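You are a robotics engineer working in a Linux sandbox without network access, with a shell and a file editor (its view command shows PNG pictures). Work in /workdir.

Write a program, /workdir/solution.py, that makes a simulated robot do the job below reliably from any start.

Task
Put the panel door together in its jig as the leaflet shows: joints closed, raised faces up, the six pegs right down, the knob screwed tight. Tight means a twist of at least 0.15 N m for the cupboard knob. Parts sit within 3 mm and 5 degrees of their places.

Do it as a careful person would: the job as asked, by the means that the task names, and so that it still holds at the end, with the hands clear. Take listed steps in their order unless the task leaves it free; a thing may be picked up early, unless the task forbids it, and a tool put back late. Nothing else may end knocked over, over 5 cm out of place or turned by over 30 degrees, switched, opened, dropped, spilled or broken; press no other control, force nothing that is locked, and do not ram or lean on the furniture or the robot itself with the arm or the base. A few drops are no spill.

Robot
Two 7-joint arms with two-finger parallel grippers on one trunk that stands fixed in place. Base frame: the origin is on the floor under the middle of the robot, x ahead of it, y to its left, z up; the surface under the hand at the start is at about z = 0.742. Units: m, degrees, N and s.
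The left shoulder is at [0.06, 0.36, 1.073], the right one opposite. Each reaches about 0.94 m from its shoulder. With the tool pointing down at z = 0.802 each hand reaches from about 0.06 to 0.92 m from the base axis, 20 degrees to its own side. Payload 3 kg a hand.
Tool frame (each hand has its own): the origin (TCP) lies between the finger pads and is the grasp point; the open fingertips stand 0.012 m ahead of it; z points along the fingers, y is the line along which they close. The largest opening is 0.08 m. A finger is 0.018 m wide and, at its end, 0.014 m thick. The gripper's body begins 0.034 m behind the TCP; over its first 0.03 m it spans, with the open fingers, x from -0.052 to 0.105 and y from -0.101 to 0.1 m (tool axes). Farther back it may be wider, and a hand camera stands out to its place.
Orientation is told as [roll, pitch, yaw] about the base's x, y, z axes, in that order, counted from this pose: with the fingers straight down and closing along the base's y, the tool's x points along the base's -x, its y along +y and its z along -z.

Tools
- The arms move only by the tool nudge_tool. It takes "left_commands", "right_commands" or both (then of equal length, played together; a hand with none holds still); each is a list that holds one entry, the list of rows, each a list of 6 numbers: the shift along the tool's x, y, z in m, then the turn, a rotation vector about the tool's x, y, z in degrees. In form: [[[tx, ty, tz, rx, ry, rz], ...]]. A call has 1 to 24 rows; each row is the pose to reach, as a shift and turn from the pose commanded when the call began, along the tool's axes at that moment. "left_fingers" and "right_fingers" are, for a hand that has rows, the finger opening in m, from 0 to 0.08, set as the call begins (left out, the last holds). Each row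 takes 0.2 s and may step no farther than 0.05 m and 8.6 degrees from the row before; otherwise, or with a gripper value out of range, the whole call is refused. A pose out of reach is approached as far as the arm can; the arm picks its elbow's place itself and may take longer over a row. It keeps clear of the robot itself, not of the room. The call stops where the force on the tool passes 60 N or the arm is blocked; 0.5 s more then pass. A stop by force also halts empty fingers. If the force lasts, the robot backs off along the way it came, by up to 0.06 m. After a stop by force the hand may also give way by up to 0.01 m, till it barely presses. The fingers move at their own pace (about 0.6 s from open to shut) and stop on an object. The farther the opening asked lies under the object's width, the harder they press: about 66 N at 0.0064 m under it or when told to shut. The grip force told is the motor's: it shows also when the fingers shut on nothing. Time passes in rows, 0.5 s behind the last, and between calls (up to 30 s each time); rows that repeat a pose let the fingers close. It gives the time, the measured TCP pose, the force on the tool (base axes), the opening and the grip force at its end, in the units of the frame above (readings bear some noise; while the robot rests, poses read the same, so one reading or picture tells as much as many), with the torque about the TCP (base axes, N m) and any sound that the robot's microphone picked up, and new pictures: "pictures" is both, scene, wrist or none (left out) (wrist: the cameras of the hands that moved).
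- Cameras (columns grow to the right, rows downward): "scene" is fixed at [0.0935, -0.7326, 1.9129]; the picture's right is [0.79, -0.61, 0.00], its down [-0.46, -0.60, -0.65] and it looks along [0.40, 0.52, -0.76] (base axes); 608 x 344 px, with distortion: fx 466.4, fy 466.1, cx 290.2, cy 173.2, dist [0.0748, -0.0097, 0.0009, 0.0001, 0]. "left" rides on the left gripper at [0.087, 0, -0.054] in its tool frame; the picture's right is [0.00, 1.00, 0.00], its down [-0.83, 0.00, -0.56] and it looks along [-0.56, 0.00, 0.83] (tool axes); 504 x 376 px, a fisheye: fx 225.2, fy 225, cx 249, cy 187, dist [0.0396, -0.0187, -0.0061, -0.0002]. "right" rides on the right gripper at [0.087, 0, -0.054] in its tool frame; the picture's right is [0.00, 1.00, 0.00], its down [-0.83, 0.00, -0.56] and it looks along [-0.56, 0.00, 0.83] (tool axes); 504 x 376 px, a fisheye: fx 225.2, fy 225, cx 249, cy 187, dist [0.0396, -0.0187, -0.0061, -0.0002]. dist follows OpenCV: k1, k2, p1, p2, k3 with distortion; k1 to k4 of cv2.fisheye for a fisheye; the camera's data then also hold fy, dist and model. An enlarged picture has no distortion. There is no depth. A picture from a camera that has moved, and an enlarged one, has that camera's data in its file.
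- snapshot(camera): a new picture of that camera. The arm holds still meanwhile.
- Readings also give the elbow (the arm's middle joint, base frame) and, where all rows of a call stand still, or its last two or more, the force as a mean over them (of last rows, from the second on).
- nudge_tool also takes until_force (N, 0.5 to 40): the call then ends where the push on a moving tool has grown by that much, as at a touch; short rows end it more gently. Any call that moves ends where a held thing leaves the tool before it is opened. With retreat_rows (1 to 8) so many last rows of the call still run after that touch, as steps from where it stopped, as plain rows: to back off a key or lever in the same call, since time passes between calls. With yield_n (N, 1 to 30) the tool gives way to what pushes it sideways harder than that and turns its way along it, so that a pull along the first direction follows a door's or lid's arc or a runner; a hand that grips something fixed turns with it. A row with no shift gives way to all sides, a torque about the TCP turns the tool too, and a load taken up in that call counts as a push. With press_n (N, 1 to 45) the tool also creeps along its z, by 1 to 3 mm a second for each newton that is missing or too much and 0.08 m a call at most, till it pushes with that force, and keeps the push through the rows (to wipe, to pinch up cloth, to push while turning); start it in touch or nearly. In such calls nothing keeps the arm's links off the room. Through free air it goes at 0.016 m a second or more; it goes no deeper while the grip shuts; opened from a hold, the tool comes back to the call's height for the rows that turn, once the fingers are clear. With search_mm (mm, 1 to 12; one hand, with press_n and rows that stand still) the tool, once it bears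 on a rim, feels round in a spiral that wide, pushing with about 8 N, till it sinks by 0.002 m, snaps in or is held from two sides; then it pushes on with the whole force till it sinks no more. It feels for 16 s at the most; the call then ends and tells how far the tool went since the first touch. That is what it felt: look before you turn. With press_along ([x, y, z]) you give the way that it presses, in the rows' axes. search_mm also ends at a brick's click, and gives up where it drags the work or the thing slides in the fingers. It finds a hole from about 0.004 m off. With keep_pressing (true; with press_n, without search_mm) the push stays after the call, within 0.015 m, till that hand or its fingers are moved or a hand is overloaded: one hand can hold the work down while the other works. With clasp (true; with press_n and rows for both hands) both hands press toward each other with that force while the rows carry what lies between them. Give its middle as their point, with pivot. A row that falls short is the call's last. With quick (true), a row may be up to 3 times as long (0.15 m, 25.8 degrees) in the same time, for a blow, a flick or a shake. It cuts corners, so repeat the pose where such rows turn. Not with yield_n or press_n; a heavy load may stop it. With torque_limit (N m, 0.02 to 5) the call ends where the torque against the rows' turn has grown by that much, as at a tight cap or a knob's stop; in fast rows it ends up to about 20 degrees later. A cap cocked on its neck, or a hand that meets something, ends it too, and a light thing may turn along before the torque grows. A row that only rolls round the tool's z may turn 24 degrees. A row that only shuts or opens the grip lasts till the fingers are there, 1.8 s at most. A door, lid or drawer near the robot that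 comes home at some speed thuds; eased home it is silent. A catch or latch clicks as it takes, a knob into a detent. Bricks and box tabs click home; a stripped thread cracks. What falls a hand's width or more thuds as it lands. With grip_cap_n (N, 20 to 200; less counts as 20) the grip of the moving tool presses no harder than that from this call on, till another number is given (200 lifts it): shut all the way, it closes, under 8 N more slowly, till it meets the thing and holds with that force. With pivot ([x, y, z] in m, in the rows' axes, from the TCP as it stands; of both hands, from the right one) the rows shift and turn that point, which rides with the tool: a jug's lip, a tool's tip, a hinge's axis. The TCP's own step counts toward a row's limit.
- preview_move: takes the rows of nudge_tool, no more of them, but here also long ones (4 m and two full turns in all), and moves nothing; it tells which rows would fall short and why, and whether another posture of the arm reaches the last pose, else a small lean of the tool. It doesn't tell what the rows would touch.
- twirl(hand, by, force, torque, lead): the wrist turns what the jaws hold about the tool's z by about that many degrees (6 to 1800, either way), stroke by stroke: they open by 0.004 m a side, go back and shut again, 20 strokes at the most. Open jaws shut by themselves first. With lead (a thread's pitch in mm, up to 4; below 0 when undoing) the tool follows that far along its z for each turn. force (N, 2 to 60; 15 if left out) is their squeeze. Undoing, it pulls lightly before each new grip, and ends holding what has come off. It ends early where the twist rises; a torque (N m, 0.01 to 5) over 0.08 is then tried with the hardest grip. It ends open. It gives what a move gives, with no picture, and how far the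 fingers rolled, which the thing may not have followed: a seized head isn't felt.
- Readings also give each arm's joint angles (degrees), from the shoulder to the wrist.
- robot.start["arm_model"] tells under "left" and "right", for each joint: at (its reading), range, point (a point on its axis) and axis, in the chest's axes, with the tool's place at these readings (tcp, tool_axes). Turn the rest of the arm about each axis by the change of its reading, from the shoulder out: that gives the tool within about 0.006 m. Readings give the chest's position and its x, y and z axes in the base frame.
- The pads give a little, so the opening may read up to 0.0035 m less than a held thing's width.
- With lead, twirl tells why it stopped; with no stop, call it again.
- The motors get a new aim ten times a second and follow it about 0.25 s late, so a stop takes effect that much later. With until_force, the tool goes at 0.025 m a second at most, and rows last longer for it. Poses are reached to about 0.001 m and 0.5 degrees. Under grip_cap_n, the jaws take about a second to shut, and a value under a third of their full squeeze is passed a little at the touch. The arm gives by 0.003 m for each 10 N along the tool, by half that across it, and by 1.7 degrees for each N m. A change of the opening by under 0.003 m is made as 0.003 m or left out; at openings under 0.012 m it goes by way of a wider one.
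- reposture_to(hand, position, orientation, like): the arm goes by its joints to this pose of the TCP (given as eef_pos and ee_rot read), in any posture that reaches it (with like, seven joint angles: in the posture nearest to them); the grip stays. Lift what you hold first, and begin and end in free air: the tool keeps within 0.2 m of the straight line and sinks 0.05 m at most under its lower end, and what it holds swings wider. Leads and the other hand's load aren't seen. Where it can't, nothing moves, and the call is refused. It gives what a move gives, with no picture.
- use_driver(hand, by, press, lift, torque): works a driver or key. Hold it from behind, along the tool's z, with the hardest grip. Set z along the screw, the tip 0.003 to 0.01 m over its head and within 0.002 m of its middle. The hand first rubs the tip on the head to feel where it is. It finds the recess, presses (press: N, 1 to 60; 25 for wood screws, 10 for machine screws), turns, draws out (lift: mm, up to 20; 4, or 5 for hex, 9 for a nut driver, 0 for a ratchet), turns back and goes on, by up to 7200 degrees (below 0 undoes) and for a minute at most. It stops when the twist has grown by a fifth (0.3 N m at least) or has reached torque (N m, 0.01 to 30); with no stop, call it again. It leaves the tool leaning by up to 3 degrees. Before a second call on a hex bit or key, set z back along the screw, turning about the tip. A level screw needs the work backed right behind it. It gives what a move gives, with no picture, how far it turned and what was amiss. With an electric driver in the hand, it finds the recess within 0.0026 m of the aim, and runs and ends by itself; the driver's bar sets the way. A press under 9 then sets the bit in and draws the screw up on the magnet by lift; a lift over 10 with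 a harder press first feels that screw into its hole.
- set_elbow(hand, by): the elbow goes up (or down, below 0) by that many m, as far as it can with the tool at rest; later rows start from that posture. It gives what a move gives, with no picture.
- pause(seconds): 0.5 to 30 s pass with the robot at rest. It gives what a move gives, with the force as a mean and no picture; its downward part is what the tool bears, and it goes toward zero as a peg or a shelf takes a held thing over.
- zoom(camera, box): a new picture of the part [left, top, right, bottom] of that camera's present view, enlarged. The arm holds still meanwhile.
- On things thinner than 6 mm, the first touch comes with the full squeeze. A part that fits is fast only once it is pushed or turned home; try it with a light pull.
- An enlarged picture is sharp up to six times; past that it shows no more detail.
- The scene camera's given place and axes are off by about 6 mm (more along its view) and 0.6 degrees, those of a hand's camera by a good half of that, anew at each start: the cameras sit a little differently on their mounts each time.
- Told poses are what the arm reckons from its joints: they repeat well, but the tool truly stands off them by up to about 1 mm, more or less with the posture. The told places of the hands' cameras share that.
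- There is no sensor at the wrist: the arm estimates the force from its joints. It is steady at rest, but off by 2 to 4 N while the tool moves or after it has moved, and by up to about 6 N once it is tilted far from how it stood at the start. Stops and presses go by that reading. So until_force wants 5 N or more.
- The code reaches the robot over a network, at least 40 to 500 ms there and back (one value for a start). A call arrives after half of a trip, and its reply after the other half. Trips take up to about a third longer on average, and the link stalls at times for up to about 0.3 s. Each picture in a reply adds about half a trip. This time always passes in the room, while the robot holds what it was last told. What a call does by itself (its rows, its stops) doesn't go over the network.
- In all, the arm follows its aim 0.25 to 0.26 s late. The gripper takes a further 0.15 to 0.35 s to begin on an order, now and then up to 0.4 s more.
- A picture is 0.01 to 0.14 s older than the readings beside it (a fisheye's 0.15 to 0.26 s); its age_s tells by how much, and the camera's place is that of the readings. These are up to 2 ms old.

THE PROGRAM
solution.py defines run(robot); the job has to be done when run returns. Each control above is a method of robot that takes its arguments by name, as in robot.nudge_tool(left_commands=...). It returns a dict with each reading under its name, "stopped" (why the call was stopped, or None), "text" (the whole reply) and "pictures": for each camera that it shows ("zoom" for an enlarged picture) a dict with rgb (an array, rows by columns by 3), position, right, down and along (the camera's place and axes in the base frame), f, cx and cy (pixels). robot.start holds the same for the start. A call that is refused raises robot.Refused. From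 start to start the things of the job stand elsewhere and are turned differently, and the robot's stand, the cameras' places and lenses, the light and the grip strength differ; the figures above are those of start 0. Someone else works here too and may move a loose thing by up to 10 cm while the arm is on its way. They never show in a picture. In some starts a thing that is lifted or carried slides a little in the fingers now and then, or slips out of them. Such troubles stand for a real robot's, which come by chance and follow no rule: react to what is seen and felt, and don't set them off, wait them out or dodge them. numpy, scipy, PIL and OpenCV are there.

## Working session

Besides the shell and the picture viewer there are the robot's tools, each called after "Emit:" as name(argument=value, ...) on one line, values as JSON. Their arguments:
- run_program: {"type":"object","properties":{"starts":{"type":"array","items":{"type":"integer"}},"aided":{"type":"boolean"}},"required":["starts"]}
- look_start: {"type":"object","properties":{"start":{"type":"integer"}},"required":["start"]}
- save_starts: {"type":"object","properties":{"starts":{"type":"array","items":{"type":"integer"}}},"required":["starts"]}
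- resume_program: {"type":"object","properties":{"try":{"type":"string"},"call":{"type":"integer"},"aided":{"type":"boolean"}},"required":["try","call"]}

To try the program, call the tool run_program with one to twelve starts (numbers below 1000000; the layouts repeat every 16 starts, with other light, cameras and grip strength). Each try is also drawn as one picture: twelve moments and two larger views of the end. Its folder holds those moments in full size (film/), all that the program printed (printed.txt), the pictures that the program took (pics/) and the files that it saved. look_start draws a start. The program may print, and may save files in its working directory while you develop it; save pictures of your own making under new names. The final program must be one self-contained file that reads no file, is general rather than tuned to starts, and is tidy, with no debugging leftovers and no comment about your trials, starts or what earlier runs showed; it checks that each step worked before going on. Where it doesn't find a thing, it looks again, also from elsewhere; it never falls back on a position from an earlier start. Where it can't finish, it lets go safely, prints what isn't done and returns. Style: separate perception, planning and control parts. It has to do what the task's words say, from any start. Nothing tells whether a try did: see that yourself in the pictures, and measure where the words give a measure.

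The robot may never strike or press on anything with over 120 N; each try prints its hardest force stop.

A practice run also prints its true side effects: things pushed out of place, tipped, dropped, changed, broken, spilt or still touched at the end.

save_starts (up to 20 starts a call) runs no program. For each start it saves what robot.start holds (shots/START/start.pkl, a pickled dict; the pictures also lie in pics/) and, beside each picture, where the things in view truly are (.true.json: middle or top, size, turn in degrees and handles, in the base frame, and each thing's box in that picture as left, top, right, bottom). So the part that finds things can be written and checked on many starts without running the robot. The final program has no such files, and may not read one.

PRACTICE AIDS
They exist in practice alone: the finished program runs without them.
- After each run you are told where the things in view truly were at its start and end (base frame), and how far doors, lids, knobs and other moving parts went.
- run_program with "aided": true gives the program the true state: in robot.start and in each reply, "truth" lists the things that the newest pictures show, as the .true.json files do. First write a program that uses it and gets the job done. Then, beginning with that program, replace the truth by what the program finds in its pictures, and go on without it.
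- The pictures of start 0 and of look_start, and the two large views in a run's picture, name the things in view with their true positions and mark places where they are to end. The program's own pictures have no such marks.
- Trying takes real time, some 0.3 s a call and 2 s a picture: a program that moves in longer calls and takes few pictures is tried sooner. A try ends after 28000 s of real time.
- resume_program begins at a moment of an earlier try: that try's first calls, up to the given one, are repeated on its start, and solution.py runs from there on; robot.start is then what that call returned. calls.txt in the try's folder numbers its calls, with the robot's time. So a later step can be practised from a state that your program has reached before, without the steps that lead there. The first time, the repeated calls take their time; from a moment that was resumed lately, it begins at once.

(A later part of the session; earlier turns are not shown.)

```bash
cd /workdir && cat src/a_model.py src/b_fit.py
```

```text
"""Assembles a four-panel door in its jig with a two-armed robot.

The file has five parts: geometry and the model of the kit, perception, planning,
control, and the job itself. Lengths are metres, except in the tables of the kit's and the
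hand's sizes, which are millimetres.
"""
import itertools
from collections import Counter, namedtuple

import cv2
import numpy as np
from scipy.spatial.transform import Rotation

# ======================================================================================
# Geometry
# ======================================================================================

MM = 0.001
DEG = np.pi / 180
UP = np.array([0.0, 0.0, 1.0])


def frame(position=(0, 0, 0), rotation=None):
    pose = np.eye(4)
    pose[:3, 3] = position
    if rotation is not None:
        pose[:3, :3] = rotation
    return pose


def turn(vector):
    """Rotation matrix of a rotation vector in radians."""
    return cv2.Rodrigues(np.asarray(vector, float))[0]


def turn_vector(rotation):
    return Rotation.from_matrix(rotation).as_rotvec()


def yawed(degrees):
    return turn(UP * degrees * DEG)


def inverse(pose):
    return frame(-pose[:3, :3].T @ pose[:3, 3], pose[:3, :3].T)


def apply(pose, points):
    return np.asarray(points, float) @ pose[:3, :3].T + pose[:3, 3]


def shifted(pose, offset):
    return frame(pose[:3, 3] + offset, pose[:3, :3])


def turned_about(pose, point, vector):
    rotation = turn(vector)
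    return frame(point + rotation @ (pose[:3, 3] - point), rotation @ pose[:3, :3])


def unit(vector):
    return vector / (np.linalg.norm(vector, axis=-1, keepdims=True) + 1e-12)


def heading(vector):
    return np.arctan2(vector[1], vector[0]) / DEG


def wrapped(degrees):
    return (degrees + 180) % 360 - 180


def angle_between(a, b):
    return np.arccos(np.clip(a @ b, -1, 1)) / DEG


def ramp(value, low, high):
    return np.clip((value - low) / (high - low), 0, 1)


def square_to(vector, axis):
    """The direction of that part of the vector which is at right angles to the axis."""
    return unit(vector - (vector @ axis) * axis)


def swing(a, b):
    """Rotation vector of the shortest turn from direction a to direction b."""
    return unit(np.cross(a, b)) * angle_between(a, b) * DEG


def as_boxes(rows):
    """Rows of (x0, x1, y0, y1, z0, z1) in millimetres as an array [box, axis, low/high]."""
    return np.array(rows, float).reshape(-1, 3, 2) * MM


def surface_points(boxes, spacing):
    clouds = []
    for box in boxes:
        axes = [np.linspace(lo, hi, 1 + int(np.ceil((hi - lo) / spacing))) for lo, hi in box]
        grid = np.stack(np.meshgrid(*axes), -1).reshape(-1, 3)
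        clouds.append(grid[((grid == box[:, 0]) | (grid == box[:, 1])).any(1)])
    return np.concatenate(clouds)


def box_distance(boxes, points):
    """Signed distance of each point to the nearest of the boxes."""
    gap = np.maximum(boxes[None, :, :, 0] - points[:, None], points[:, None] - boxes[None, :, :, 1])
    return (np.linalg.norm(np.maximum(gap, 0), axis=2) + np.minimum(gap.max(2), 0)).min(1)


# ======================================================================================
# The kit
#
# The jig's frame has its origin on the board under the middle of the hinge stile's slotted
# face; x runs into that stile, y to the left and z up. A part's own frame has its origin
# under its middle, and the jig's axes once the part is in its place.
# ======================================================================================

def line(a, b):
    return np.array([a, b], float)


def rectangle(x, y, z):
    corners = [(-x, -y, z), (x, -y, z), (x, y, z), (-x, y, z)]
    return [line(corners[i - 1], corners[i]) for i in range(4)]


def circle(x, y, z, radius):
    angles = np.linspace(0, 2 * np.pi, 13)
    radius /= np.cos(np.pi / 12)
    return np.stack([x + radius * np.cos(angles), y + radius * np.sin(angles), np.full(13, z)], 1)


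class Shape:
    """A flat-faced part: boxes for its bulk, edges that always show, and fainter ones."""

    def __init__(self, name, boxes, outline=(), detail=(), reversible=False):
        self.name = name
        self.boxes = as_boxes(boxes)
        self.reversible = reversible
        low, high = self.boxes[:, :, 0].min(0), self.boxes[:, :, 1].max(0)
        self.middle, self.size, self.height = (low + high) / 2, high - low, high[2]
        self.along, self.across = np.eye(3)[[0, 1] if self.size[0] > self.size[1] else [1, 0]]
        self.cloud = surface_points(self.boxes, 8 * MM if len(outline) else 1.0)
        self.radius = np.linalg.norm(self.cloud - self.middle, axis=1).max()
        samples = []
        for number, edge in enumerate([*outline, *detail]):
            for a, b in zip(edge[:-1], edge[1:]):
                count = max(1, int(np.linalg.norm(b - a) ** 0.7 / 1.5))
                samples += [[*(a + (b - a) * (k + 0.5) / count) * MM, *unit(b - a), number] for k in range(count)]
        self.samples = np.array(samples).reshape(-1, 7)
        self.outline_count = len(outline)

    def edges_from(self, eye):
        """Points, tangents and edge numbers of the edges that show from this point of view."""
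        shown = self.samples[~self.hides(self.samples[:, :3], eye, -0.3 * MM)]
        return shown[:, :3], shown[:, 3:6], shown[:, 6].astype(int)

    def hides(self, points, eye, margin):
        ray = (eye - points)[:, None] + 1e-12
        low = (self.boxes[None, :, :, 0] - margin - points[:, None]) / ray
        high = (self.boxes[None, :, :, 1] + margin - points[:, None]) / ray
        enters, leaves = np.minimum(low, high).max(2), np.maximum(low, high).min(2)
        return (np.maximum(enters, 0.005) < np.minimum(leaves, 1)).any(1)


class RoundShape(Shape):
    """A turned part, given by its profile of (radius, height) from the foot up."""

    def __init__(self, name, boxes, profile):
        super().__init__(name, boxes)
        self.profile = np.array(profile, float) * MM
        self.outline_count = 8
        angles = np.arange(12) * np.pi / 6
        heights = np.union1d(self.profile[:, 1], np.linspace(0, self.height, 8))
        self.cloud = np.array([[r * np.cos(a), r * np.sin(a), z]
                               for z, r in zip(heights, self.radius_at(heights)) for a in angles])

    def radius_at(self, height):
        return np.interp(height, self.profile[:, 1], self.profile[:, 0], left=0, right=0)

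    def edges_from(self, eye):
        profile = np.vstack([[0, 0], self.profile, [0, self.height]])
        along = unit(np.diff(profile, axis=0))
        normals = np.stack([along[:, 1], -along[:, 0]], 1)
        distance, bearing = np.hypot(eye[0], eye[1]) + 1e-9, np.arctan2(eye[1], eye[0])
        found = []
        for a, b, (nr, nz), (tr, tz) in zip(profile[:-1], profile[1:], normals, along):
            cosine = (nr * a[0] + nz * (a[1] - eye[2])) / (nr * distance + 1e-12)
            if abs(cosine) < 1:
                count = max(1, int(np.linalg.norm(b - a) / (2.5 * MM)))
                for k, side in itertools.product(range(count), (-1, 1)):
                    (r, z), phi = a + (b - a) * (k + 0.5) / count, bearing + side * np.arccos(cosine)
                    found.append([r * np.cos(phi), r * np.sin(phi), z, tr * np.cos(phi), tr * np.sin(phi), tz])
        for (r, z), below, above in zip(profile[1:-1], normals[:-1], normals[1:]):
            if below[0] * above[1] > below[1] * above[0]:
                phis = np.linspace(0, 2 * np.pi, int(np.pi * r / MM), endpoint=False)
                sight = np.stack([distance * np.cos(phis - bearing) - r, np.full(len(phis), eye[2] - z)], 1)
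                for phi in phis[(sight @ below) * (sight @ above) < 0]:
                    found.append([r * np.cos(phi), r * np.sin(phi), z, -np.sin(phi), np.cos(phi), 0])
        found = np.array(found).reshape(-1, 6)
        found = found[~self.hides(found[:, :3], eye, -0.3 * MM)]
        across = unit(np.cross(eye - self.middle, UP))
        offset = found[:, :3] - self.middle
        quarter = 2 * (offset @ across > 0) + (offset @ np.cross(across, eye - self.middle) > 0)
        return found[:, :3], found[:, 3:], quarter + 4 * (found[:, 5] == 0)

    def hides(self, points, eye, margin):
        ray = unit(eye - points)
        nearest = np.maximum(((self.middle - points) * ray).sum(1), 0)
        steps = np.maximum(nearest[:, None] + np.linspace(-self.radius, self.radius, 17), 1.5 * MM)
        path = points[:, None] + steps[..., None] * ray[:, None]
        radius = self.radius_at(path[..., 2])
        return ((radius > 0) & (np.hypot(path[..., 0], path[..., 1]) < radius + margin)).any(1)


RAIL_Y = (130, 20, -130)
HOLE_DEPTH = 16
RAIL_LENGTH = 116
STUD = (-2, -45.5)


def stile_shape(name, side):
    """A stile whose slot opens toward side (1 or -1) along x."""
    holes = [circle(side * (18 - HOLE_DEPTH), y, 20, 5.05) for y in RAIL_Y]
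    slot = [line((side * 18, -140, z), (side * 18, 140, z)) for z in (7, 13)]
    boxes = [(-18, 18, -158, 158, 0, 20)]
    if side > 0:
        boxes.append((STUD[0] - 3, STUD[0] + 3, STUD[1] - 3, STUD[1] + 3, 20, 30))
    return Shape(name, boxes, rectangle(18, 158, 20) + holes, slot + rectangle(18, 158, 0))


def rail_shape(name, half_width, grooves):
    half, tenon = RAIL_LENGTH / 2, half_width - 7
    outline = rectangle(half, half_width, 20)
    for end in (-1, 1):
        outline += [circle(end * (half + HOLE_DEPTH), 0, 12.5, 5.5),
                    line((end * 86, 2 - tenon, 11.5), (end * 86, tenon - 2, 11.5))]
        outline += [line((end * 60, y, 12.5), (end * 83, y, 12.5)) for y in (-tenon, tenon)]
    detail = [line((-half, side * half_width, z), (half, side * half_width, z)) for side in grooves for z in (7, 13)]
    boxes = [(-half, half, -half_width, half_width, 0, 20), (-86, 86, -tenon, tenon, 7.5, 11.5)]
    return Shape(name, boxes, outline, detail + rectangle(half, half_width, 0), len(grooves) == 2)


def panel_shape(name, half_length):
    boxes = [(-27.5, 27.5, -half_length, half_length, 7.5, 11.5),
             (-20.5, 20.5, 7 - half_length, half_length - 7, 0, 7.5),
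             (-13, 13, 15 - half_length, half_length - 15, 11.5, 18)]
    detail = rectangle(20.5, half_length - 7, 12.3) + rectangle(13, half_length - 15, 18)
    return Shape(name, boxes, rectangle(27.5, half_length, 11.5), detail, True)


def muntin_shape(name, half_length):
    body = half_length - 6
    tips = [line((-4, y, 11.5), (4, y, 11.5)) for y in (-half_length, half_length)]
    grooves = [line((x, -body, z), (x, body, z)) for x in (-14, 14) for z in (7, 13)]
    boxes = [(-14, 14, -body, body, 0, 19.5), (-7, 7, -half_length, half_length, 7.5, 11.5)]
    return Shape(name, boxes, rectangle(14, body, 19.5) + tips, grooves + rectangle(14, body, 0), True)


HINGE_STILE = stile_shape("hinge stile", -1)
KNOB_STILE = stile_shape("knob stile", 1)
LOCK_RAIL = rail_shape("lock rail", 22, (-1, 1))
END_RAIL = rail_shape("end rail", 18, (-1,))
SHORT_PANEL = panel_shape("short panel", 40.5)
LONG_PANEL = panel_shape("long panel", 60.5)
SHORT_MUNTIN = muntin_shape("short muntin", 40.5)
LONG_MUNTIN = muntin_shape("long muntin", 60.5)
PEG = RoundShape("peg", [(-5, 5, -5, 5, 0, 40)], [(3, 0), (4.8, 5), (4.8, 40)])
KNOB = RoundShape("knob", [(-14, 14, -9, 9, 0, 30), (-9, 9, -14, 14, 0, 30)],
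                  [(9, 0), (9, 3.5), (7, 7), (7, 13), (14, 15.5), (14, 24), (12.5, 26), (8, 28.5), (2, 30)])

STILES = (HINGE_STILE, KNOB_STILE)
RAILS = (END_RAIL, LOCK_RAIL)
PANELS = (SHORT_PANEL, LONG_PANEL)
MUNTINS = (SHORT_MUNTIN, LONG_MUNTIN)
TURNED = (PEG, KNOB)

BOARD = Shape("board", [(-282, 56, -440, 440, -12, 0)])
TABLE = Shape("table", [(-320, 500, -620, 620, -80, -12)])
FENCE = Shape("fence", [(36, 52, -176, 176, 0, 17), (2, 36, -176, -158, 0, 17), (2, 36, 158, 176, 0, 17)])
HOLDER = Shape("peg holder", [(-47, 27, 244, 362, 0, 16)])
HOLDER_HOLES = [(x, y, 2) for x in (-31, 11) for y in (261, 303, 345)]
LEAFLET = Shape("leaflet", [(0, 100, -280, 280, 0, 320)])
HINGE_POSE = frame([18 * MM, 0, 0])
LEAFLET_POSE = frame(np.array([68, 0, -12]) * MM, turn([0, 28 * DEG, 0]))


class Thing:
    """A shape at a pose in the base frame."""

    def __init__(self, shape, pose):
        self.shape = shape
        self.pose = pose
        self.score = 0.0
        self.sides_known = shape is not END_RAIL

    @property
    def middle(self):
        return apply(self.pose, self.shape.middle)

    @property
    def tilt(self):
        return angle_between(self.pose[:3, 2], UP)

    @property
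    def cloud(self):
        return apply(self.pose, self.shape.cloud)

    def distance(self, points):
        return box_distance(self.shape.boxes, apply(inverse(self.pose), points))


class Jig:
    """The board and all that is fixed on and around it. Its own coordinates are millimetres."""

    def __init__(self, pose):
        self.pose = pose
        self.level = pose[2, 3]
        self.inward, self.leftward = pose[:3, 0], pose[:3, 1]
        self.board, self.table, self.holder = Thing(BOARD, pose), Thing(TABLE, pose), Thing(HOLDER, pose)
        self.fixtures = [Thing(FENCE, pose), self.holder, Thing(LEAFLET, pose @ LEAFLET_POSE)]

    def at(self, x, y, z=0.0, yaw=0.0):
        return self.pose @ frame(np.array([x, y, z]) * MM, yawed(yaw))

    def local(self, points):
        return apply(inverse(self.pose), points) / MM

    def ground(self, point):
        """The height at which a small thing rests here."""
        x, y, _ = self.local(point) * MM
        for shape, height in ((HOLDER, HOLDER_HOLES[0][2] * MM), (BOARD, 0.0)):
            if (np.abs([x, y] - shape.middle[:2]) < shape.size[:2] / 2).all():
                return self.level + height
        return self.level + TABLE.height

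    def open_ground(self, points):
        """Whether a loose thing can lie at these points: on the table and not under the leaflet."""
        x, y, _ = np.moveaxis(self.local(points), -1, 0)
        return (x > -300) & (np.abs(y) < 580) & (x < np.where(np.abs(y) < 240, 70, 220))


# Where a part belongs in the jig and, for a flat one, the x from which it is slid home.
Place = namedtuple("Place", "shape x y z yaw start", defaults=(0, 0, None))

RAIL_PLACES = [Place(END_RAIL, -58, RAIL_Y[0], start=-90), Place(LOCK_RAIL, -58, RAIL_Y[1], start=-90),
               Place(END_RAIL, -58, RAIL_Y[2], yaw=180, start=-90)]
STILE_PLACE = Place(KNOB_STILE, -134, 0, start=-166)
KNOB_PLACE = Place(KNOB, STILE_PLACE.x + STUD[0], STUD[1], z=20)
LEAFLET_STEPS = [
    RAIL_PLACES,
    [Place(SHORT_PANEL, -22, 77, start=-175), Place(LONG_PANEL, -22, -57, start=-175)],
    [Place(SHORT_MUNTIN, -58, 77, start=-162), Place(LONG_MUNTIN, -58, -57, start=-162)],
    [Place(SHORT_PANEL, -94, 77, start=-175), Place(LONG_PANEL, -94, -57, start=-175)],
    [STILE_PLACE],
    [Place(PEG, x, y) for x in (HOLE_DEPTH, -RAIL_LENGTH - HOLE_DEPTH) for y in RAIL_Y[::-1]],
    [KNOB_PLACE],
]
PLACES = sum(LEAFLET_STEPS, [])


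# ======================================================================================
# The hand, in its tool frame
# ======================================================================================

POINTING_DOWN = np.diag([-1.0, 1.0, -1.0])
FINGERTIP = 12 * MM
FINGER_HALF_WIDTH = 9 * MM
WIDEST_OPENING = 80 * MM
HAND_BODY = Shape("hand", [(-24, 24, -103, 103, -130, -40), (-53, -24, -19, 19, -95, -46),
                           (24, 108, -18, 18, -110, -36), (-60, 60, -60, 60, -270, -130)])


def fingers_shape(opening):
    half = opening / MM / 2
    right = [(-9, 9, half, half + 14.5, -8, 12), (-10, 10, half + 6, half + 21, -18, -8),
             (-11, 11, half + 6, half + 28, -42, -18)]
    return Shape("fingers", right + [(x0, x1, -y1, -y0, z0, z1) for x0, x1, y0, y1, z0, z1 in right])


# ======================================================================================
# Perception: cameras, and fitting shapes to the edges in their pictures
# ======================================================================================

FREE = np.diag([10 * MM] * 3 + [15 * DEG] * 3)
LEVEL = FREE * [1, 1, 1, 0, 0, 1]
FLAT = FREE * [1, 1, 0, 0, 0, 1]
MOUNT_PLAY = np.array([3 * MM, 3 * MM, 6 * MM, 0.35 * DEG, 0.35 * DEG, 0.35 * DEG])


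class Camera:
    """A hand camera: how it sits on its mount, against how it is said to sit."""

    def __init__(self):
        self.correction = np.zeros(6)


class View:
    """One picture, with the camera and the hand as they stood when it was taken."""

    def __init__(self, picture, camera, tool, opening):
        left, _, right = np.linalg.svd(np.array([picture[k] for k in ("right", "down", "along")], float).T)
        self.told = frame(picture["position"], left @ right)
        self.camera = camera
        self.rgb = cv2.GaussianBlur(np.asarray(picture["rgb"], np.float32), (0, 0), 0.6)
        self.size = np.array(self.rgb.shape[1::-1])
        self.focal = np.array([picture["f"], picture.get("fy", picture["f"])], float)
        self.centre = np.array([picture["cx"], picture["cy"]], float) - 0.5
        self.fisheye = list(picture["dist"]) if picture.get("model") == "fisheye" else None
        self.hand = Thing(fingers_shape(opening), tool)

    @property
    def pose(self):
        return self.told @ frame(self.camera.correction[:3], turn(self.camera.correction[3:]))

    @property
    def eye(self):
        return apply(self.told, self.camera.correction[:3])

    def project(self, points):
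        return self.project_local(apply(inverse(self.pose), points))

    def project_local(self, local):
        if self.fisheye is None:
            return local[..., :2] / np.maximum(local[..., 2:], 1e-4) * self.focal + self.centre
        radius = np.hypot(local[..., 0], local[..., 1]) + 1e-12
        theta = np.arctan2(radius, local[..., 2])
        bent = theta * np.polyval([*self.fisheye[::-1], 1], theta ** 2)
        bent = np.where(theta < 1.05, bent, 5.0)
        return local[..., :2] * (bent / radius)[..., None] * self.focal + self.centre

    def colours(self, pixels):
        pixels = np.clip(pixels, -9, 9000).astype(np.float32)
        return cv2.remap(self.rgb, pixels, None, cv2.INTER_LINEAR, borderMode=cv2.BORDER_REPLICATE)

    def contains(self, pixels, border=3):
        return ((pixels > border) & (pixels < self.size - 1 - border)).all(-1)

    def shows(self, points, scene=()):
        """Which points are in the picture and hidden neither by the hand nor by the scene."""
        shown = self.contains(self.project(points))
        eye = self.eye
        for other, margin in [(self.hand, 3 * MM)] + [(thing, 0.0) for thing in scene]:
            offset = np.cross(unit(points - eye), other.middle - eye)
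            test = np.flatnonzero(shown & (np.linalg.norm(offset, axis=1) < other.shape.radius + margin))
            if len(test):
                back = inverse(other.pose)
                shown[test] = ~other.shape.hides(apply(back, points[test]), apply(back, eye), margin)
        return shown


def contrast(change):
    """How striking a relative change of colour is; changes of hue count more than shading."""
    shade = change.mean(-1, keepdims=True)
    return np.sqrt(shade[..., 0] ** 2 + 2 * ((change - shade) ** 2).sum(-1))


def saturated(strength, half=0.1):
    return strength ** 2 / (strength ** 2 + half ** 2)


class EdgeScan:
    """Scan lines laid across a thing's predicted edges in one view, and the edges on them."""

    BINS = np.arange(-12, 13)

    def __init__(self, view, thing, scene, reach):
        points, tangents, numbers = thing.shape.edges_from(apply(inverse(thing.pose), view.eye))
        points, tangents = apply(thing.pose, points), tangents @ thing.pose[:3, :3].T
        keep = view.shows(points, [other for other in scene if other is not thing])
        self.view, self.points, self.numbers = view, points[keep], numbers[keep]
        self.outline = self.numbers < thing.shape.outline_count
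        if keep.any():
            self._scan(tangents[keep], reach)

    def _scan(self, tangents, reach):
        probes = self.view.project(self.points[:, None] + np.vstack([np.zeros(3), np.eye(3) * 1e-5]))
        pixels, slope = probes[:, 0], (probes[:, 1:] - probes[:, :1]) / 1e-5
        along = np.einsum("ni,nij->nj", tangents, slope)
        normals = unit(along)[:, ::-1] * [1, -1]
        gradient = np.einsum("nij,nj->ni", slope, normals)
        scale = np.linalg.norm(gradient, axis=1)
        step = np.maximum(reach * scale / 10, 0.7)
        grid = pixels[:, None] + self.BINS[:, None] * (step[:, None] * normals)[:, None]
        profile = sum(self.view.colours(grid + k * MM * along[:, None]) for k in (-1, -0.5, 0, 0.5, 1)) / 5
        before, after = profile[:, :-4] + profile[:, 1:-3], profile[:, 3:-1] + profile[:, 4:]
        strength = contrast((after - before) / (2 * profile.mean(1, keepdims=True) + 20))
        a, b, c = strength[:, :-2], strength[:, 1:-1], strength[:, 2:]
        metres_per_bin = (step / scale)[:, None]
        self.peaks = np.where((b > a) & (b >= c), b, 0)
        self.offsets = (self.BINS[3:-3] + np.clip((c - a) / (2 * np.maximum(2 * b - a - c, 1e-9)), -1, 1)) * metres_per_bin
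        self.directions = gradient / scale[:, None]
        self.noise = np.hypot(0.35 / scale, 0.15 * MM)

    def match(self, expected, spread):
        """Offset and strength of the likeliest edge on each line."""
        spread = np.maximum(spread, 2 * self.noise)[:, None]
        merit = saturated(self.peaks, 0.25) * np.exp(-0.5 * ((self.offsets - expected[:, None]) / spread) ** 2)
        best = np.arange(len(merit)), merit.argmax(1)
        return self.offsets[best], self.peaks[best]

    def motion(self, centre):
        """How the edges move across the lines per shift of the thing and turn about centre."""
        return np.hstack([self.directions, np.cross(self.points - centre, self.directions)])


def fit(things, views, scene, freedom, reaches=(4 * MM, 2 * MM, MM), camera=None):
    """Moves the things (and corrects the camera, if given) till their edges meet those seen.

    The columns of freedom are the shifts and turns that a thing may make, at their likely size.
    """
    count = 6 * len(things) + 6
    total = np.zeros(count)
    if camera:
        total[-6:] = camera.correction / MOUNT_PLAY
    for reach in reaches:
        terms = []
        for (index, thing), view in itertools.product(enumerate(things), views):
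            scan = EdgeScan(view, thing, scene, 1.5 * reach)
            if len(scan.points):
                mount = -scan.motion(view.eye) @ np.kron(np.eye(2), view.told[:3, :3]) * MOUNT_PLAY
                jacobian = np.hstack([scan.motion(thing.middle) @ freedom, mount * (view.camera is camera)])
                terms.append((scan, jacobian, np.r_[6 * index:6 * index + 6, count - 6:count]))
        change = np.zeros(count)
        for spread in reach * np.array([0.8, 0.6, 0.45, 0.3]):
            normal, pull = np.eye(count), -(total + change)
            for scan, jacobian, slots in terms:
                expected = jacobian @ change[slots]
                offset, strength = scan.match(expected, spread)
                miss = offset - expected
                weight = saturated(strength) * np.where(scan.outline, 1, 0.25) / scan.noise ** 2
                weight /= (1 + (miss / np.maximum(1.5 * spread, 2 * scan.noise)) ** 2) ** 2
                normal[np.ix_(slots, slots)] += jacobian.T @ (jacobian * weight[:, None])
                pull[slots] += jacobian.T @ (weight * miss)
            change += np.linalg.solve(normal, pull)
        total += change
        for thing, twist in zip(things, change[:-6].reshape(-1, 6) @ freedom.T):
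            thing.pose = shifted(turned_about(thing.pose, thing.middle, twist[3:]), twist[:3])
        if camera:
            camera.correction = total[-6:] * MOUNT_PLAY


def support(thing, views, scene):
    """From 0 to 1, how well the pictures bear out all sides of the outline; None if unseen."""
    found, weights, numbers = [], [], []
    for view in views:
        scan = EdgeScan(view, thing, scene, 2 * MM)
        if scan.outline.any():
            offset, strength = scan.match(np.zeros(len(scan.points)), 0.5 * MM)
            found.append((saturated(strength) * np.exp(-(offset / (0.4 * MM + 2 * scan.noise)) ** 4))[scan.outline])
            weights.append(scan.noise[scan.outline] ** -2)
            numbers.append(scan.numbers[scan.outline])
    if sum(map(len, found)) < 10:
        return None
    found, weights, numbers = map(np.concatenate, (found, weights, numbers))
    sides = [np.average(found[numbers == n], weights=weights[numbers == n]) for n in np.unique(numbers)]
    return float(np.average(found, weights=weights) + np.mean(sorted(sides)[:max(1, len(sides) // 3)])) / 2
```

```bash
cd /workdir && cat src/c_find.py src/d_bench.py
```

```text
# ======================================================================================
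# Perception: finding things without knowing where they lie
# ======================================================================================

GRID = 2 * MM
SURE = 0.62
LIKELY = 0.45


def against_board(view):
    """Redness and brightness of each pixel, as multiples of those of the green board."""
    pixels = cv2.resize(view.rgb, None, fx=0.125, fy=0.125, interpolation=cv2.INTER_AREA).reshape(-1, 3) + 2
    pixels = pixels[pixels[:, 1] > 0.5 * np.median(pixels[:, 1])]
    redness = pixels[:, 0] / pixels[:, 1]
    board = np.median(pixels[redness < 1.08 * np.percentile(redness, 10)], axis=0)
    relative = (view.rgb + 2) / board
    return relative[..., 0] / relative[..., 1], relative[..., 1]


def sampled(image, pixels):
    return cv2.remap(image.astype(np.float32), np.clip(pixels, -9, 9000).astype(np.float32), None, cv2.INTER_LINEAR)


def level_grid(low, high, level, spacing):
    xs, ys = np.meshgrid(np.arange(low[0], high[0], spacing), np.arange(low[1], high[1], spacing))
    return np.stack([xs, ys, np.full_like(xs, level)], -1)


def peaks(score, floor, most):
    rows, columns = np.nonzero((score > floor) & (score == cv2.dilate(score, np.ones((7, 7)))))
    return sorted(zip(rows, columns), key=lambda cell: -score[cell])[:most]


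def best_views(views, point, most=6):
    showing = [view for view in views if view.shows(point[None])[0]]
    return sorted(showing, key=lambda view: np.linalg.norm(view.eye - point) * view.focal[0] ** -0.15)[:most]


def on_edge(shape, side):
    """The pose of a flat part rolled onto a long edge, with its middle over the origin."""
    rotation = turn(shape.along * side * 90 * DEG)
    return frame(UP * (shape.size @ shape.across) / 2 - rotation @ shape.middle, rotation)


def footprint(shape, edgewise):
    """In grid cells: half length and half width of the body, and the same of the tips."""
    extents = np.diff(shape.boxes)[..., 0] / 2 / GRID
    lengths, widths = extents @ shape.along, extents @ (UP if edgewise else shape.across)
    tip = lengths.argmax()
    return np.rint([lengths[0], widths[0], lengths[tip], widths[tip]]).astype(int)


def outline_hints(view, level, shapes, edgewise=False):
    """Where wood-coloured oblongs of these shapes show: (score, shape, point, yaw, view)."""
    half = 1.05 * (view.eye[2] - level)
    points = level_grid(view.eye - half, view.eye + half, level, GRID)
    pixels = view.project(points)
    shown = view.shows(points.reshape(-1, 3)).reshape(points.shape[:2])
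    shown = cv2.erode(shown.astype(np.float32), np.ones((3, 3)))
    wood = sampled(ramp(against_board(view)[0], 1.08, 1.2), pixels)
    image = np.log(view.colours(pixels) + 10)
    shade = image.mean(2, keepdims=True)
    gy, gx = np.gradient(np.dstack([shade, 2 * (image - shade)]), axis=(0, 1))
    xx, yy, xy = (gx * gx).sum(2), (gy * gy).sum(2), (gx * gy).sum(2)
    strength, double_angle = saturated(np.sqrt(xx + yy), 0.05) * shown, np.arctan2(2 * xy, xx - yy)
    size = strength.shape[::-1]
    hints = []
    for yaw in range(0, 180, 3):
        warp = cv2.getRotationMatrix2D((size[0] / 2, size[1] / 2), yaw, 1)
        facing = np.cos(double_angle - np.float32(2 * yaw * DEG))
        edges = cv2.warpAffine(strength * facing * facing * facing, warp, size)
        sides = cv2.dilate(np.maximum(-edges, 0), np.ones((3, 1)))
        ends = cv2.dilate(np.maximum(edges, 0), np.ones((1, 5)))
        filled = cv2.warpAffine(wood, warp, size)
        for shape in shapes:
            length, width, tip, tip_width = footprint(shape, edgewise)
            side, end = cv2.blur(sides, (2 * length - 1, 1)), cv2.blur(ends, (1, 2 * tip_width - 1))
            four = [np.roll(side, width, 0), np.roll(side, -width, 0), np.roll(end, tip, 1), np.roll(end, -tip, 1)]
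            score = (sum(four) / 4 + np.minimum(four[0], four[1]) + np.minimum(four[2], four[3]) / 2) / 2.5
            score *= cv2.blur(filled, (2 * length - 1, 2 * width - 1))
            for row, column in peaks(score, 0.45, 4):
                x, y = cv2.invertAffineTransform(warp) @ [column, row, 1] * GRID
                hints.append((score[row, column], shape, points[0, 0] + [x, y, 0], yaw - heading(shape.along), view))
    return hints


def distinct(hints):
    kept = []
    for hint in sorted(hints, key=lambda hint: -hint[0]):
        _, shape, point, yaw, _ = hint
        if not any(other[1] is shape and np.linalg.norm(other[2] - point) < 9 * MM
                   and abs(wrapped(2 * (other[3] - yaw))) < 25 for other in kept):
            kept.append(hint)
    return kept


def best_fit(shape, poses, views, scene, freedom):
    """Fits the shape from each of the poses, and gives the thing that is borne out best."""
    poses = list(poses)
    views = best_views(views, apply(poses[0], shape.middle))

    def ranked(starts, reaches):
        things = [Thing(shape, pose) for pose in starts]
        for thing in things:
            fit([thing], views, scene, freedom, reaches)
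            thing.score = support(thing, views, scene) or 0.0
        return sorted(things, key=lambda thing: -thing.score)

    rough = ranked(poses, (6 * MM, 3 * MM))[:3]
    if rough[0].score < SURE and shape not in TURNED:
        rough += ranked([rough[0].pose @ frame(shape.along * slide * MM) for slide in (-9, 9)], (5 * MM, 3 * MM))[:1]
    return ranked([thing.pose for thing in rough], (2 * MM, MM))[0]


def flat_poses(hint, level):
    _, shape, point, yaw, _ = hint
    return [frame([*point[:2], level], yawed(yaw + flip)) for flip in ((0, 180) if shape in STILES else (0,))]


def askew_poses(hint, level):
    """Poses that would look like the hint although the part leans on an edge or on another part."""
    _, _, point, _, view = hint
    sight = (view.eye - point) / (view.eye - point)[2]
    return [shifted(turned_about(pose, point, pose[:3, :2] @ tilt * DEG), sight * rise * MM)
            for pose in flat_poses(hint, level) for rise in (-12, -3, 8, 19)
            for tilt in ((0, 0), (14, 0), (-14, 0), (0, 14), (0, -14))]


def edgewise_poses(hint, level):
    _, shape, point, _, view = hint
    sight = (view.eye - point) / (view.eye - point)[2]
    return [shifted(pose @ on_edge(shape, side), (sight * (rise + 6) - UP * 6) * MM)
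            for pose in flat_poses(hint, level) for side in (-1, 1) for rise in (-12, 0)]


def overlaps(thing, others):
    return any((other.distance(thing.cloud) < -2 * MM).mean() > 0.02 or other.distance(thing.middle[None])[0] < 2 * MM
               or thing.distance(other.middle[None])[0] < 0 for other in others)


def find_plain_parts(views, level, shapes):
    """All flat-lying parts of these shapes, where the board's level is known only roughly."""
    hints = distinct(hint for view in views if view.fisheye for hint in outline_hints(view, level + 15 * MM, shapes))
    found = []
    for hint in hints[:30]:
        if all(thing.distance(hint[2][None])[0] > 15 * MM for thing in found):
            thing = best_fit(hint[1], flat_poses(hint, level), views, [], LEVEL)
            if thing.score > SURE:
                found.append(thing)
    return found


def find_flat_parts(views, jig, wanted, scene):
    """Looks for the wanted shapes (one entry for each piece) among what is not yet known."""
    wanted, found = list(wanted), []

    def hints_at(height, edgewise):
        shapes = [shape for shape in dict.fromkeys(wanted) if not (edgewise and shape in PANELS)]
        return distinct(hint for view in views if view.fisheye and shapes
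                        for hint in outline_hints(view, jig.level + height, shapes, edgewise)
                        if jig.open_ground(hint[2]))

    def claim(hints, poses_of, freedom, floor, most):
        fits = []
        for hint in hints:
            known = scene + found + [thing for thing in fits if thing.score > 0.75]
            free = all(other.distance(hint[2][None])[0] > 3 * MM for other in known)
            if free and hint[1] in wanted and len(fits) < most:
                fits.append(best_fit(hint[1], poses_of(hint, jig.level), views, scene + found, freedom))
        for thing in sorted(fits, key=lambda thing: -thing.score):
            if thing.score > floor and thing.shape in wanted and not overlaps(thing, scene + found):
                wanted.remove(thing.shape)
                found.append(thing)

    lying = hints_at(15 * MM, False)
    claim(lying, flat_poses, FLAT, SURE, 60)
    claim(lying, askew_poses, FREE, SURE, 8)
    claim(hints_at(30 * MM, True), edgewise_poses, FREE, (SURE + LIKELY) / 2, 8)
    claim(lying, askew_poses, FREE, LIKELY, 12)
    return found


def brown_map(view, level, scene):
    """Per pixel: how much it looks like the dark turned parts, and whether that can be told there."""
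    redness, brightness = against_board(view)
    window = 1 + 2 * int(30 * MM * view.focal[0] / (view.eye[2] - level))
    red_around, bright_around = (cv2.medianBlur(np.clip(80 * image, 1, 255).astype(np.uint8), window) / 80
                                 for image in (redness, brightness))
    dark = np.where(red_around > 1.15, ramp(brightness / bright_around, 0.85, 0.65), ramp(brightness, 1.4, 1.1))
    brown = (ramp(redness, 1.12, 1.26) * dark).astype(np.float32)
    telling = np.ones(brown.shape, np.float32)
    for thing in scene:
        if len(thing.shape.samples) or thing.shape in TURNED:
            pixels = view.project(thing.cloud)
            pixels = pixels[view.contains(pixels, -60)]
            if len(pixels):
                cv2.fillConvexPoly(telling, cv2.convexHull(np.rint(pixels).astype(np.int32)), 0)
    telling = cv2.erode(telling, np.ones((3, 3)))
    return np.dstack([brown * telling, telling])


def brownness(points, maps):
    """For a two-dimensional array of points, how brown the views show them on average."""
    total = np.zeros((*points.shape[:2], 2))
    for view, image in maps.items():
        sight = view.eye - points
        weight = view.shows(points.reshape(-1, 3)).reshape(points.shape[:2]) * ramp(unit(sight)[..., 2], 0.4, 0.8)
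        total += sampled(image, view.project(points)) * weight[..., None]
    return (total[..., 0] / (total[..., 1] + 0.2)).astype(np.float32)


def on_side(shape):
    """The pose of a turned part lying on its side, with its middle over the origin."""
    rotation = turn([0, (90 if shape is PEG else 72) * DEG, 0])
    return frame(-rotation @ shape.middle - UP * ((shape.cloud - shape.middle) @ rotation[2]).min(), rotation)


def colour_match(thing, maps):
    """How much browner the inside of the thing shows than the air beside it."""
    local = thing.shape.cloud - thing.shape.middle
    beside = local + unit(local * [1, 1, 0]) * 9 * MM
    inside, outside = brownness(apply(thing.pose, np.array([0.7 * local, beside]) + thing.shape.middle), maps).mean(1)
    return inside - 0.5 * outside


def brown_spots(maps, jig):
    """Small brown places on which the views agree, from the highest down."""
    given = []
    for height, floor in ((31, 0.5), (19, 0.5), (6, 0.4), (-6, 0.4)):
        points = apply(jig.pose, level_grid((-0.31, -0.6), (0.23, 0.6), height * MM, 3 * MM))
        brown = brownness(points, maps)
        sharp, soft, wide = (cv2.GaussianBlur(brown, (0, 0), spread) for spread in (0.7, 3, 9))
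        score = (sharp + 0.3 * soft - 0.8 * wide) * jig.open_ground(points).astype(np.float32)
        for cell in peaks(score, floor, 25):
            if all(np.hypot(*(points[cell] - other)[:2]) > 7 * MM for other in given):
                given.append(points[cell])
                yield points[cell]


def find_turned_parts(views, jig, wanted, scene):
    """Looks for the wanted pegs and the knob, standing or lying, among what is not yet known."""
    wanted, found, doubtful = list(wanted), [], []

    def claim(fits, floor):
        for thing in sorted(fits, key=lambda thing: -thing.score):
            if thing.score > floor and thing.shape in wanted and not overlaps(thing, found):
                wanted.remove(thing.shape)
                found.append(thing)

    maps = {view: brown_map(view, jig.level, scene) for view in views if view.fisheye and wanted}
    for spot in brown_spots(maps, jig):
        if any(thing.distance(spot[None])[0] < 8 * MM for thing in found):
            continue
        near = {view: maps[view] for view in best_views(maps, spot, 4)}
        foot = frame([*spot[:2], jig.ground(spot)])
        for shape in dict.fromkeys(wanted):
            upright = [shifted(foot, np.array([x, y, 0]) * MM) for x in (-5, 0, 5) for y in (-5, 0, 5)]
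            lying = [foot @ frame(rotation=yawed(yaw)) @ frame([slide * MM, 0, 0]) @ on_side(shape)
                     for yaw in range(0, 360, 20) for slide in (-12, -6, 0, 6, 12)]
            for poses, count in ((upright, 1), (lying, 4)):
                matches = [colour_match(Thing(shape, pose), near) for pose in poses]
                if max(matches) > 0.35:
                    thing = best_fit(shape, [poses[i] for i in np.argsort(matches)[-count:]], views, scene, FLAT)
                    thing.score = np.sqrt(thing.score * max(colour_match(thing, near), 0))
                    doubtful.append(thing)
        claim(doubtful, SURE)
        if not wanted:
            break
    claim(doubtful, LIKELY)
    return found


# ======================================================================================
# Perception: keeping track of the work
# ======================================================================================

HALF_TURN = frame(rotation=yawed(180))


def find_jig(views, level):
    """The jig, from the stile that lies in it with its slot toward the robot; None if unseen."""
    stiles = [stile for stile in find_plain_parts(views, level, [HINGE_STILE]) if stile.pose[0, 0] > 0.5]
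    for stile in sorted(stiles, key=lambda stile: -stile.middle[0]):
        rival = best_fit(KNOB_STILE, [stile.pose], views, [], LEVEL)
        if stile.score > rival.score:
            return Jig(stile.pose @ inverse(HINGE_POSE))
    return None


def calibrate(camera, target, views):
    """Finds how the camera sits from views all round a flat-lying part; tells how well that went."""
    results = []
    for offset in ((0, 0), (3, 3), (-3, 3), (3, -3), (-3, -3)):
        thing = Thing(target.shape, target.pose)
        camera.correction = np.array([*offset, 0, 0, 0, 0]) * MM
        fit([thing], views, [], 0.3 * LEVEL, (10 * MM, 8 * MM, 6 * MM), camera)
        fit([thing], views, [], LEVEL, (4 * MM, 3 * MM, 2 * MM, MM, MM), camera)
        scores = [support(thing, [view], []) or 0.0 for view in views]
        results.append(((np.mean(scores) + min(scores)) / 2, camera.correction))
    score, camera.correction = max(results, key=lambda result: result[0])
    return score


def groove_evidence(rail, views, scene):
    """Above 0 if the views show the rail's one groove where its pose has it, below 0 if opposite."""
    evidence = 0.0
    for view, side in itertools.product(views, (-1, 1)):
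        face = apply(rail.pose, np.array([[(x, 18 * side, z) for x in range(-50, 51, 5)]
                                          for z in (17, 16, 15, 12, 11, 10)]) * MM)
        facing = unit(view.eye - face[-1]) @ rail.pose[:3, 1] * side
        pixels = view.project(face)
        seen = (facing > 0.5) & (np.linalg.norm(pixels[0] - pixels[-1], axis=1) > 5)
        seen &= view.shows(face[-1], [other for other in scene if other is not rail]) & view.contains(pixels[0])
        if seen.sum() > 8:
            brightness = view.colours(pixels[:, seen]).mean((1, 2))
            evidence -= side * np.clip((0.93 - brightness[3:].mean() / brightness[:3].mean()) / 0.07, -1, 1)
    return evidence


class Bench:
    """What is known of the work: the jig, the loose parts and the parts that are in their places."""

    def __init__(self, jig):
        self.jig = jig
        self.hinge = Thing(HINGE_STILE, jig.pose @ HINGE_POSE)
        self.loose = []
        self.fitted = {}

    def scene(self, *without):
        things = [*self.jig.fixtures, self.hinge, *self.fitted.values(), *self.loose]
        return [thing for thing in things if thing not in without]

    def missing(self):
        needed = Counter(place.shape for place in PLACES if place not in self.fitted)
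        return list((needed - Counter(thing.shape for thing in self.loose)).elements())

    def refit_jig(self, views):
        fit([self.hinge], best_views(views, self.hinge.middle, 12), [], LEVEL, np.array([10, 8, 5, 3, 2, 1]) * MM)
        self.jig = Jig(self.hinge.pose @ inverse(HINGE_POSE))
        return support(self.hinge, views, []) or 0.0

    def refine_camera(self, camera, views):
        """Improves the camera's calibration with all parts that lie flat."""
        things = [Thing(thing.shape, thing.pose) for thing in [self.hinge, *self.loose]
                  if thing.shape not in TURNED and thing.tilt < 0.1]
        fit(things, [view for view in views if view.camera is camera], things, LEVEL, (2 * MM, MM, MM), camera)

    def refit(self, thing, views):
        """Measures a thing again where it is thought to be; tells whether it is there."""
        trial = Thing(thing.shape, thing.pose)
        scene = self.scene(thing)
        fit([trial], views, scene, FLAT, (5 * MM, 3 * MM, 2 * MM, MM))
        thing.score = support(trial, views, scene) or 0.0
        if thing.score > LIKELY:
            thing.pose = trial.pose
        return thing.score > LIKELY

    def follow_board(self, views):
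        """The board may slide under a push, and takes all that lies on it along."""
        if self.refit(self.hinge, views):
            jig = Jig(self.hinge.pose @ inverse(HINGE_POSE))
            for thing in [*self.loose, *self.fitted.values()]:
                thing.pose = jig.pose @ inverse(self.jig.pose) @ thing.pose
            self.jig = jig

    def in_plain_view(self, thing, view):
        steep = unit(view.eye - thing.middle)[2] > 0.62
        upper = thing.cloud[thing.cloud[:, 2] > thing.middle[2]]
        return steep and view.shows(upper, self.scene(thing)).mean() > 0.7

    def check(self, views, *without):
        """Forgets the loose things that the views should show and don't, and gives them."""
        gone = []
        for thing in self.loose:
            showing = [view for view in views if thing not in without and self.in_plain_view(thing, view)]
            if showing and (support(thing, showing, self.scene()) or 0.0) < 0.35 and not self.refit(thing, showing):
                gone.append(thing)
        self.loose = [thing for thing in self.loose if thing not in gone]
        return gone

    def find_missing(self, views):
        self.loose += find_flat_parts(views, self.jig, [s for s in self.missing() if s not in TURNED], self.scene())
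        self.loose += find_turned_parts(views, self.jig, [s for s in self.missing() if s in TURNED], self.scene())
        for thing in self.loose:
            self.find_groove(thing, views)

    def find_groove(self, rail, views):
        if not rail.sides_known and rail.tilt < 45:
            evidence = groove_evidence(rail, views, self.scene())
            rail.sides_known = abs(evidence) > 0.7
            if evidence < 0:
                rail.pose = rail.pose @ HALF_TURN


def refit_in_hand(thing, tool, views, scene):
    """Measures how a held thing has slid or swung between the finger pads."""
    freedom = np.kron(np.eye(2), tool[:3, :3]) * [3 * MM, 0.2 * MM, 3 * MM, 0.2 * DEG, 5 * DEG, 0.2 * DEG]
    starts = [turned_about(thing.pose, tool[:3, 3], tool[:3, 1] * swung * DEG) for swung in (0, -8, 8)]
    return best_fit(thing.shape, starts, views, scene, freedom)
```

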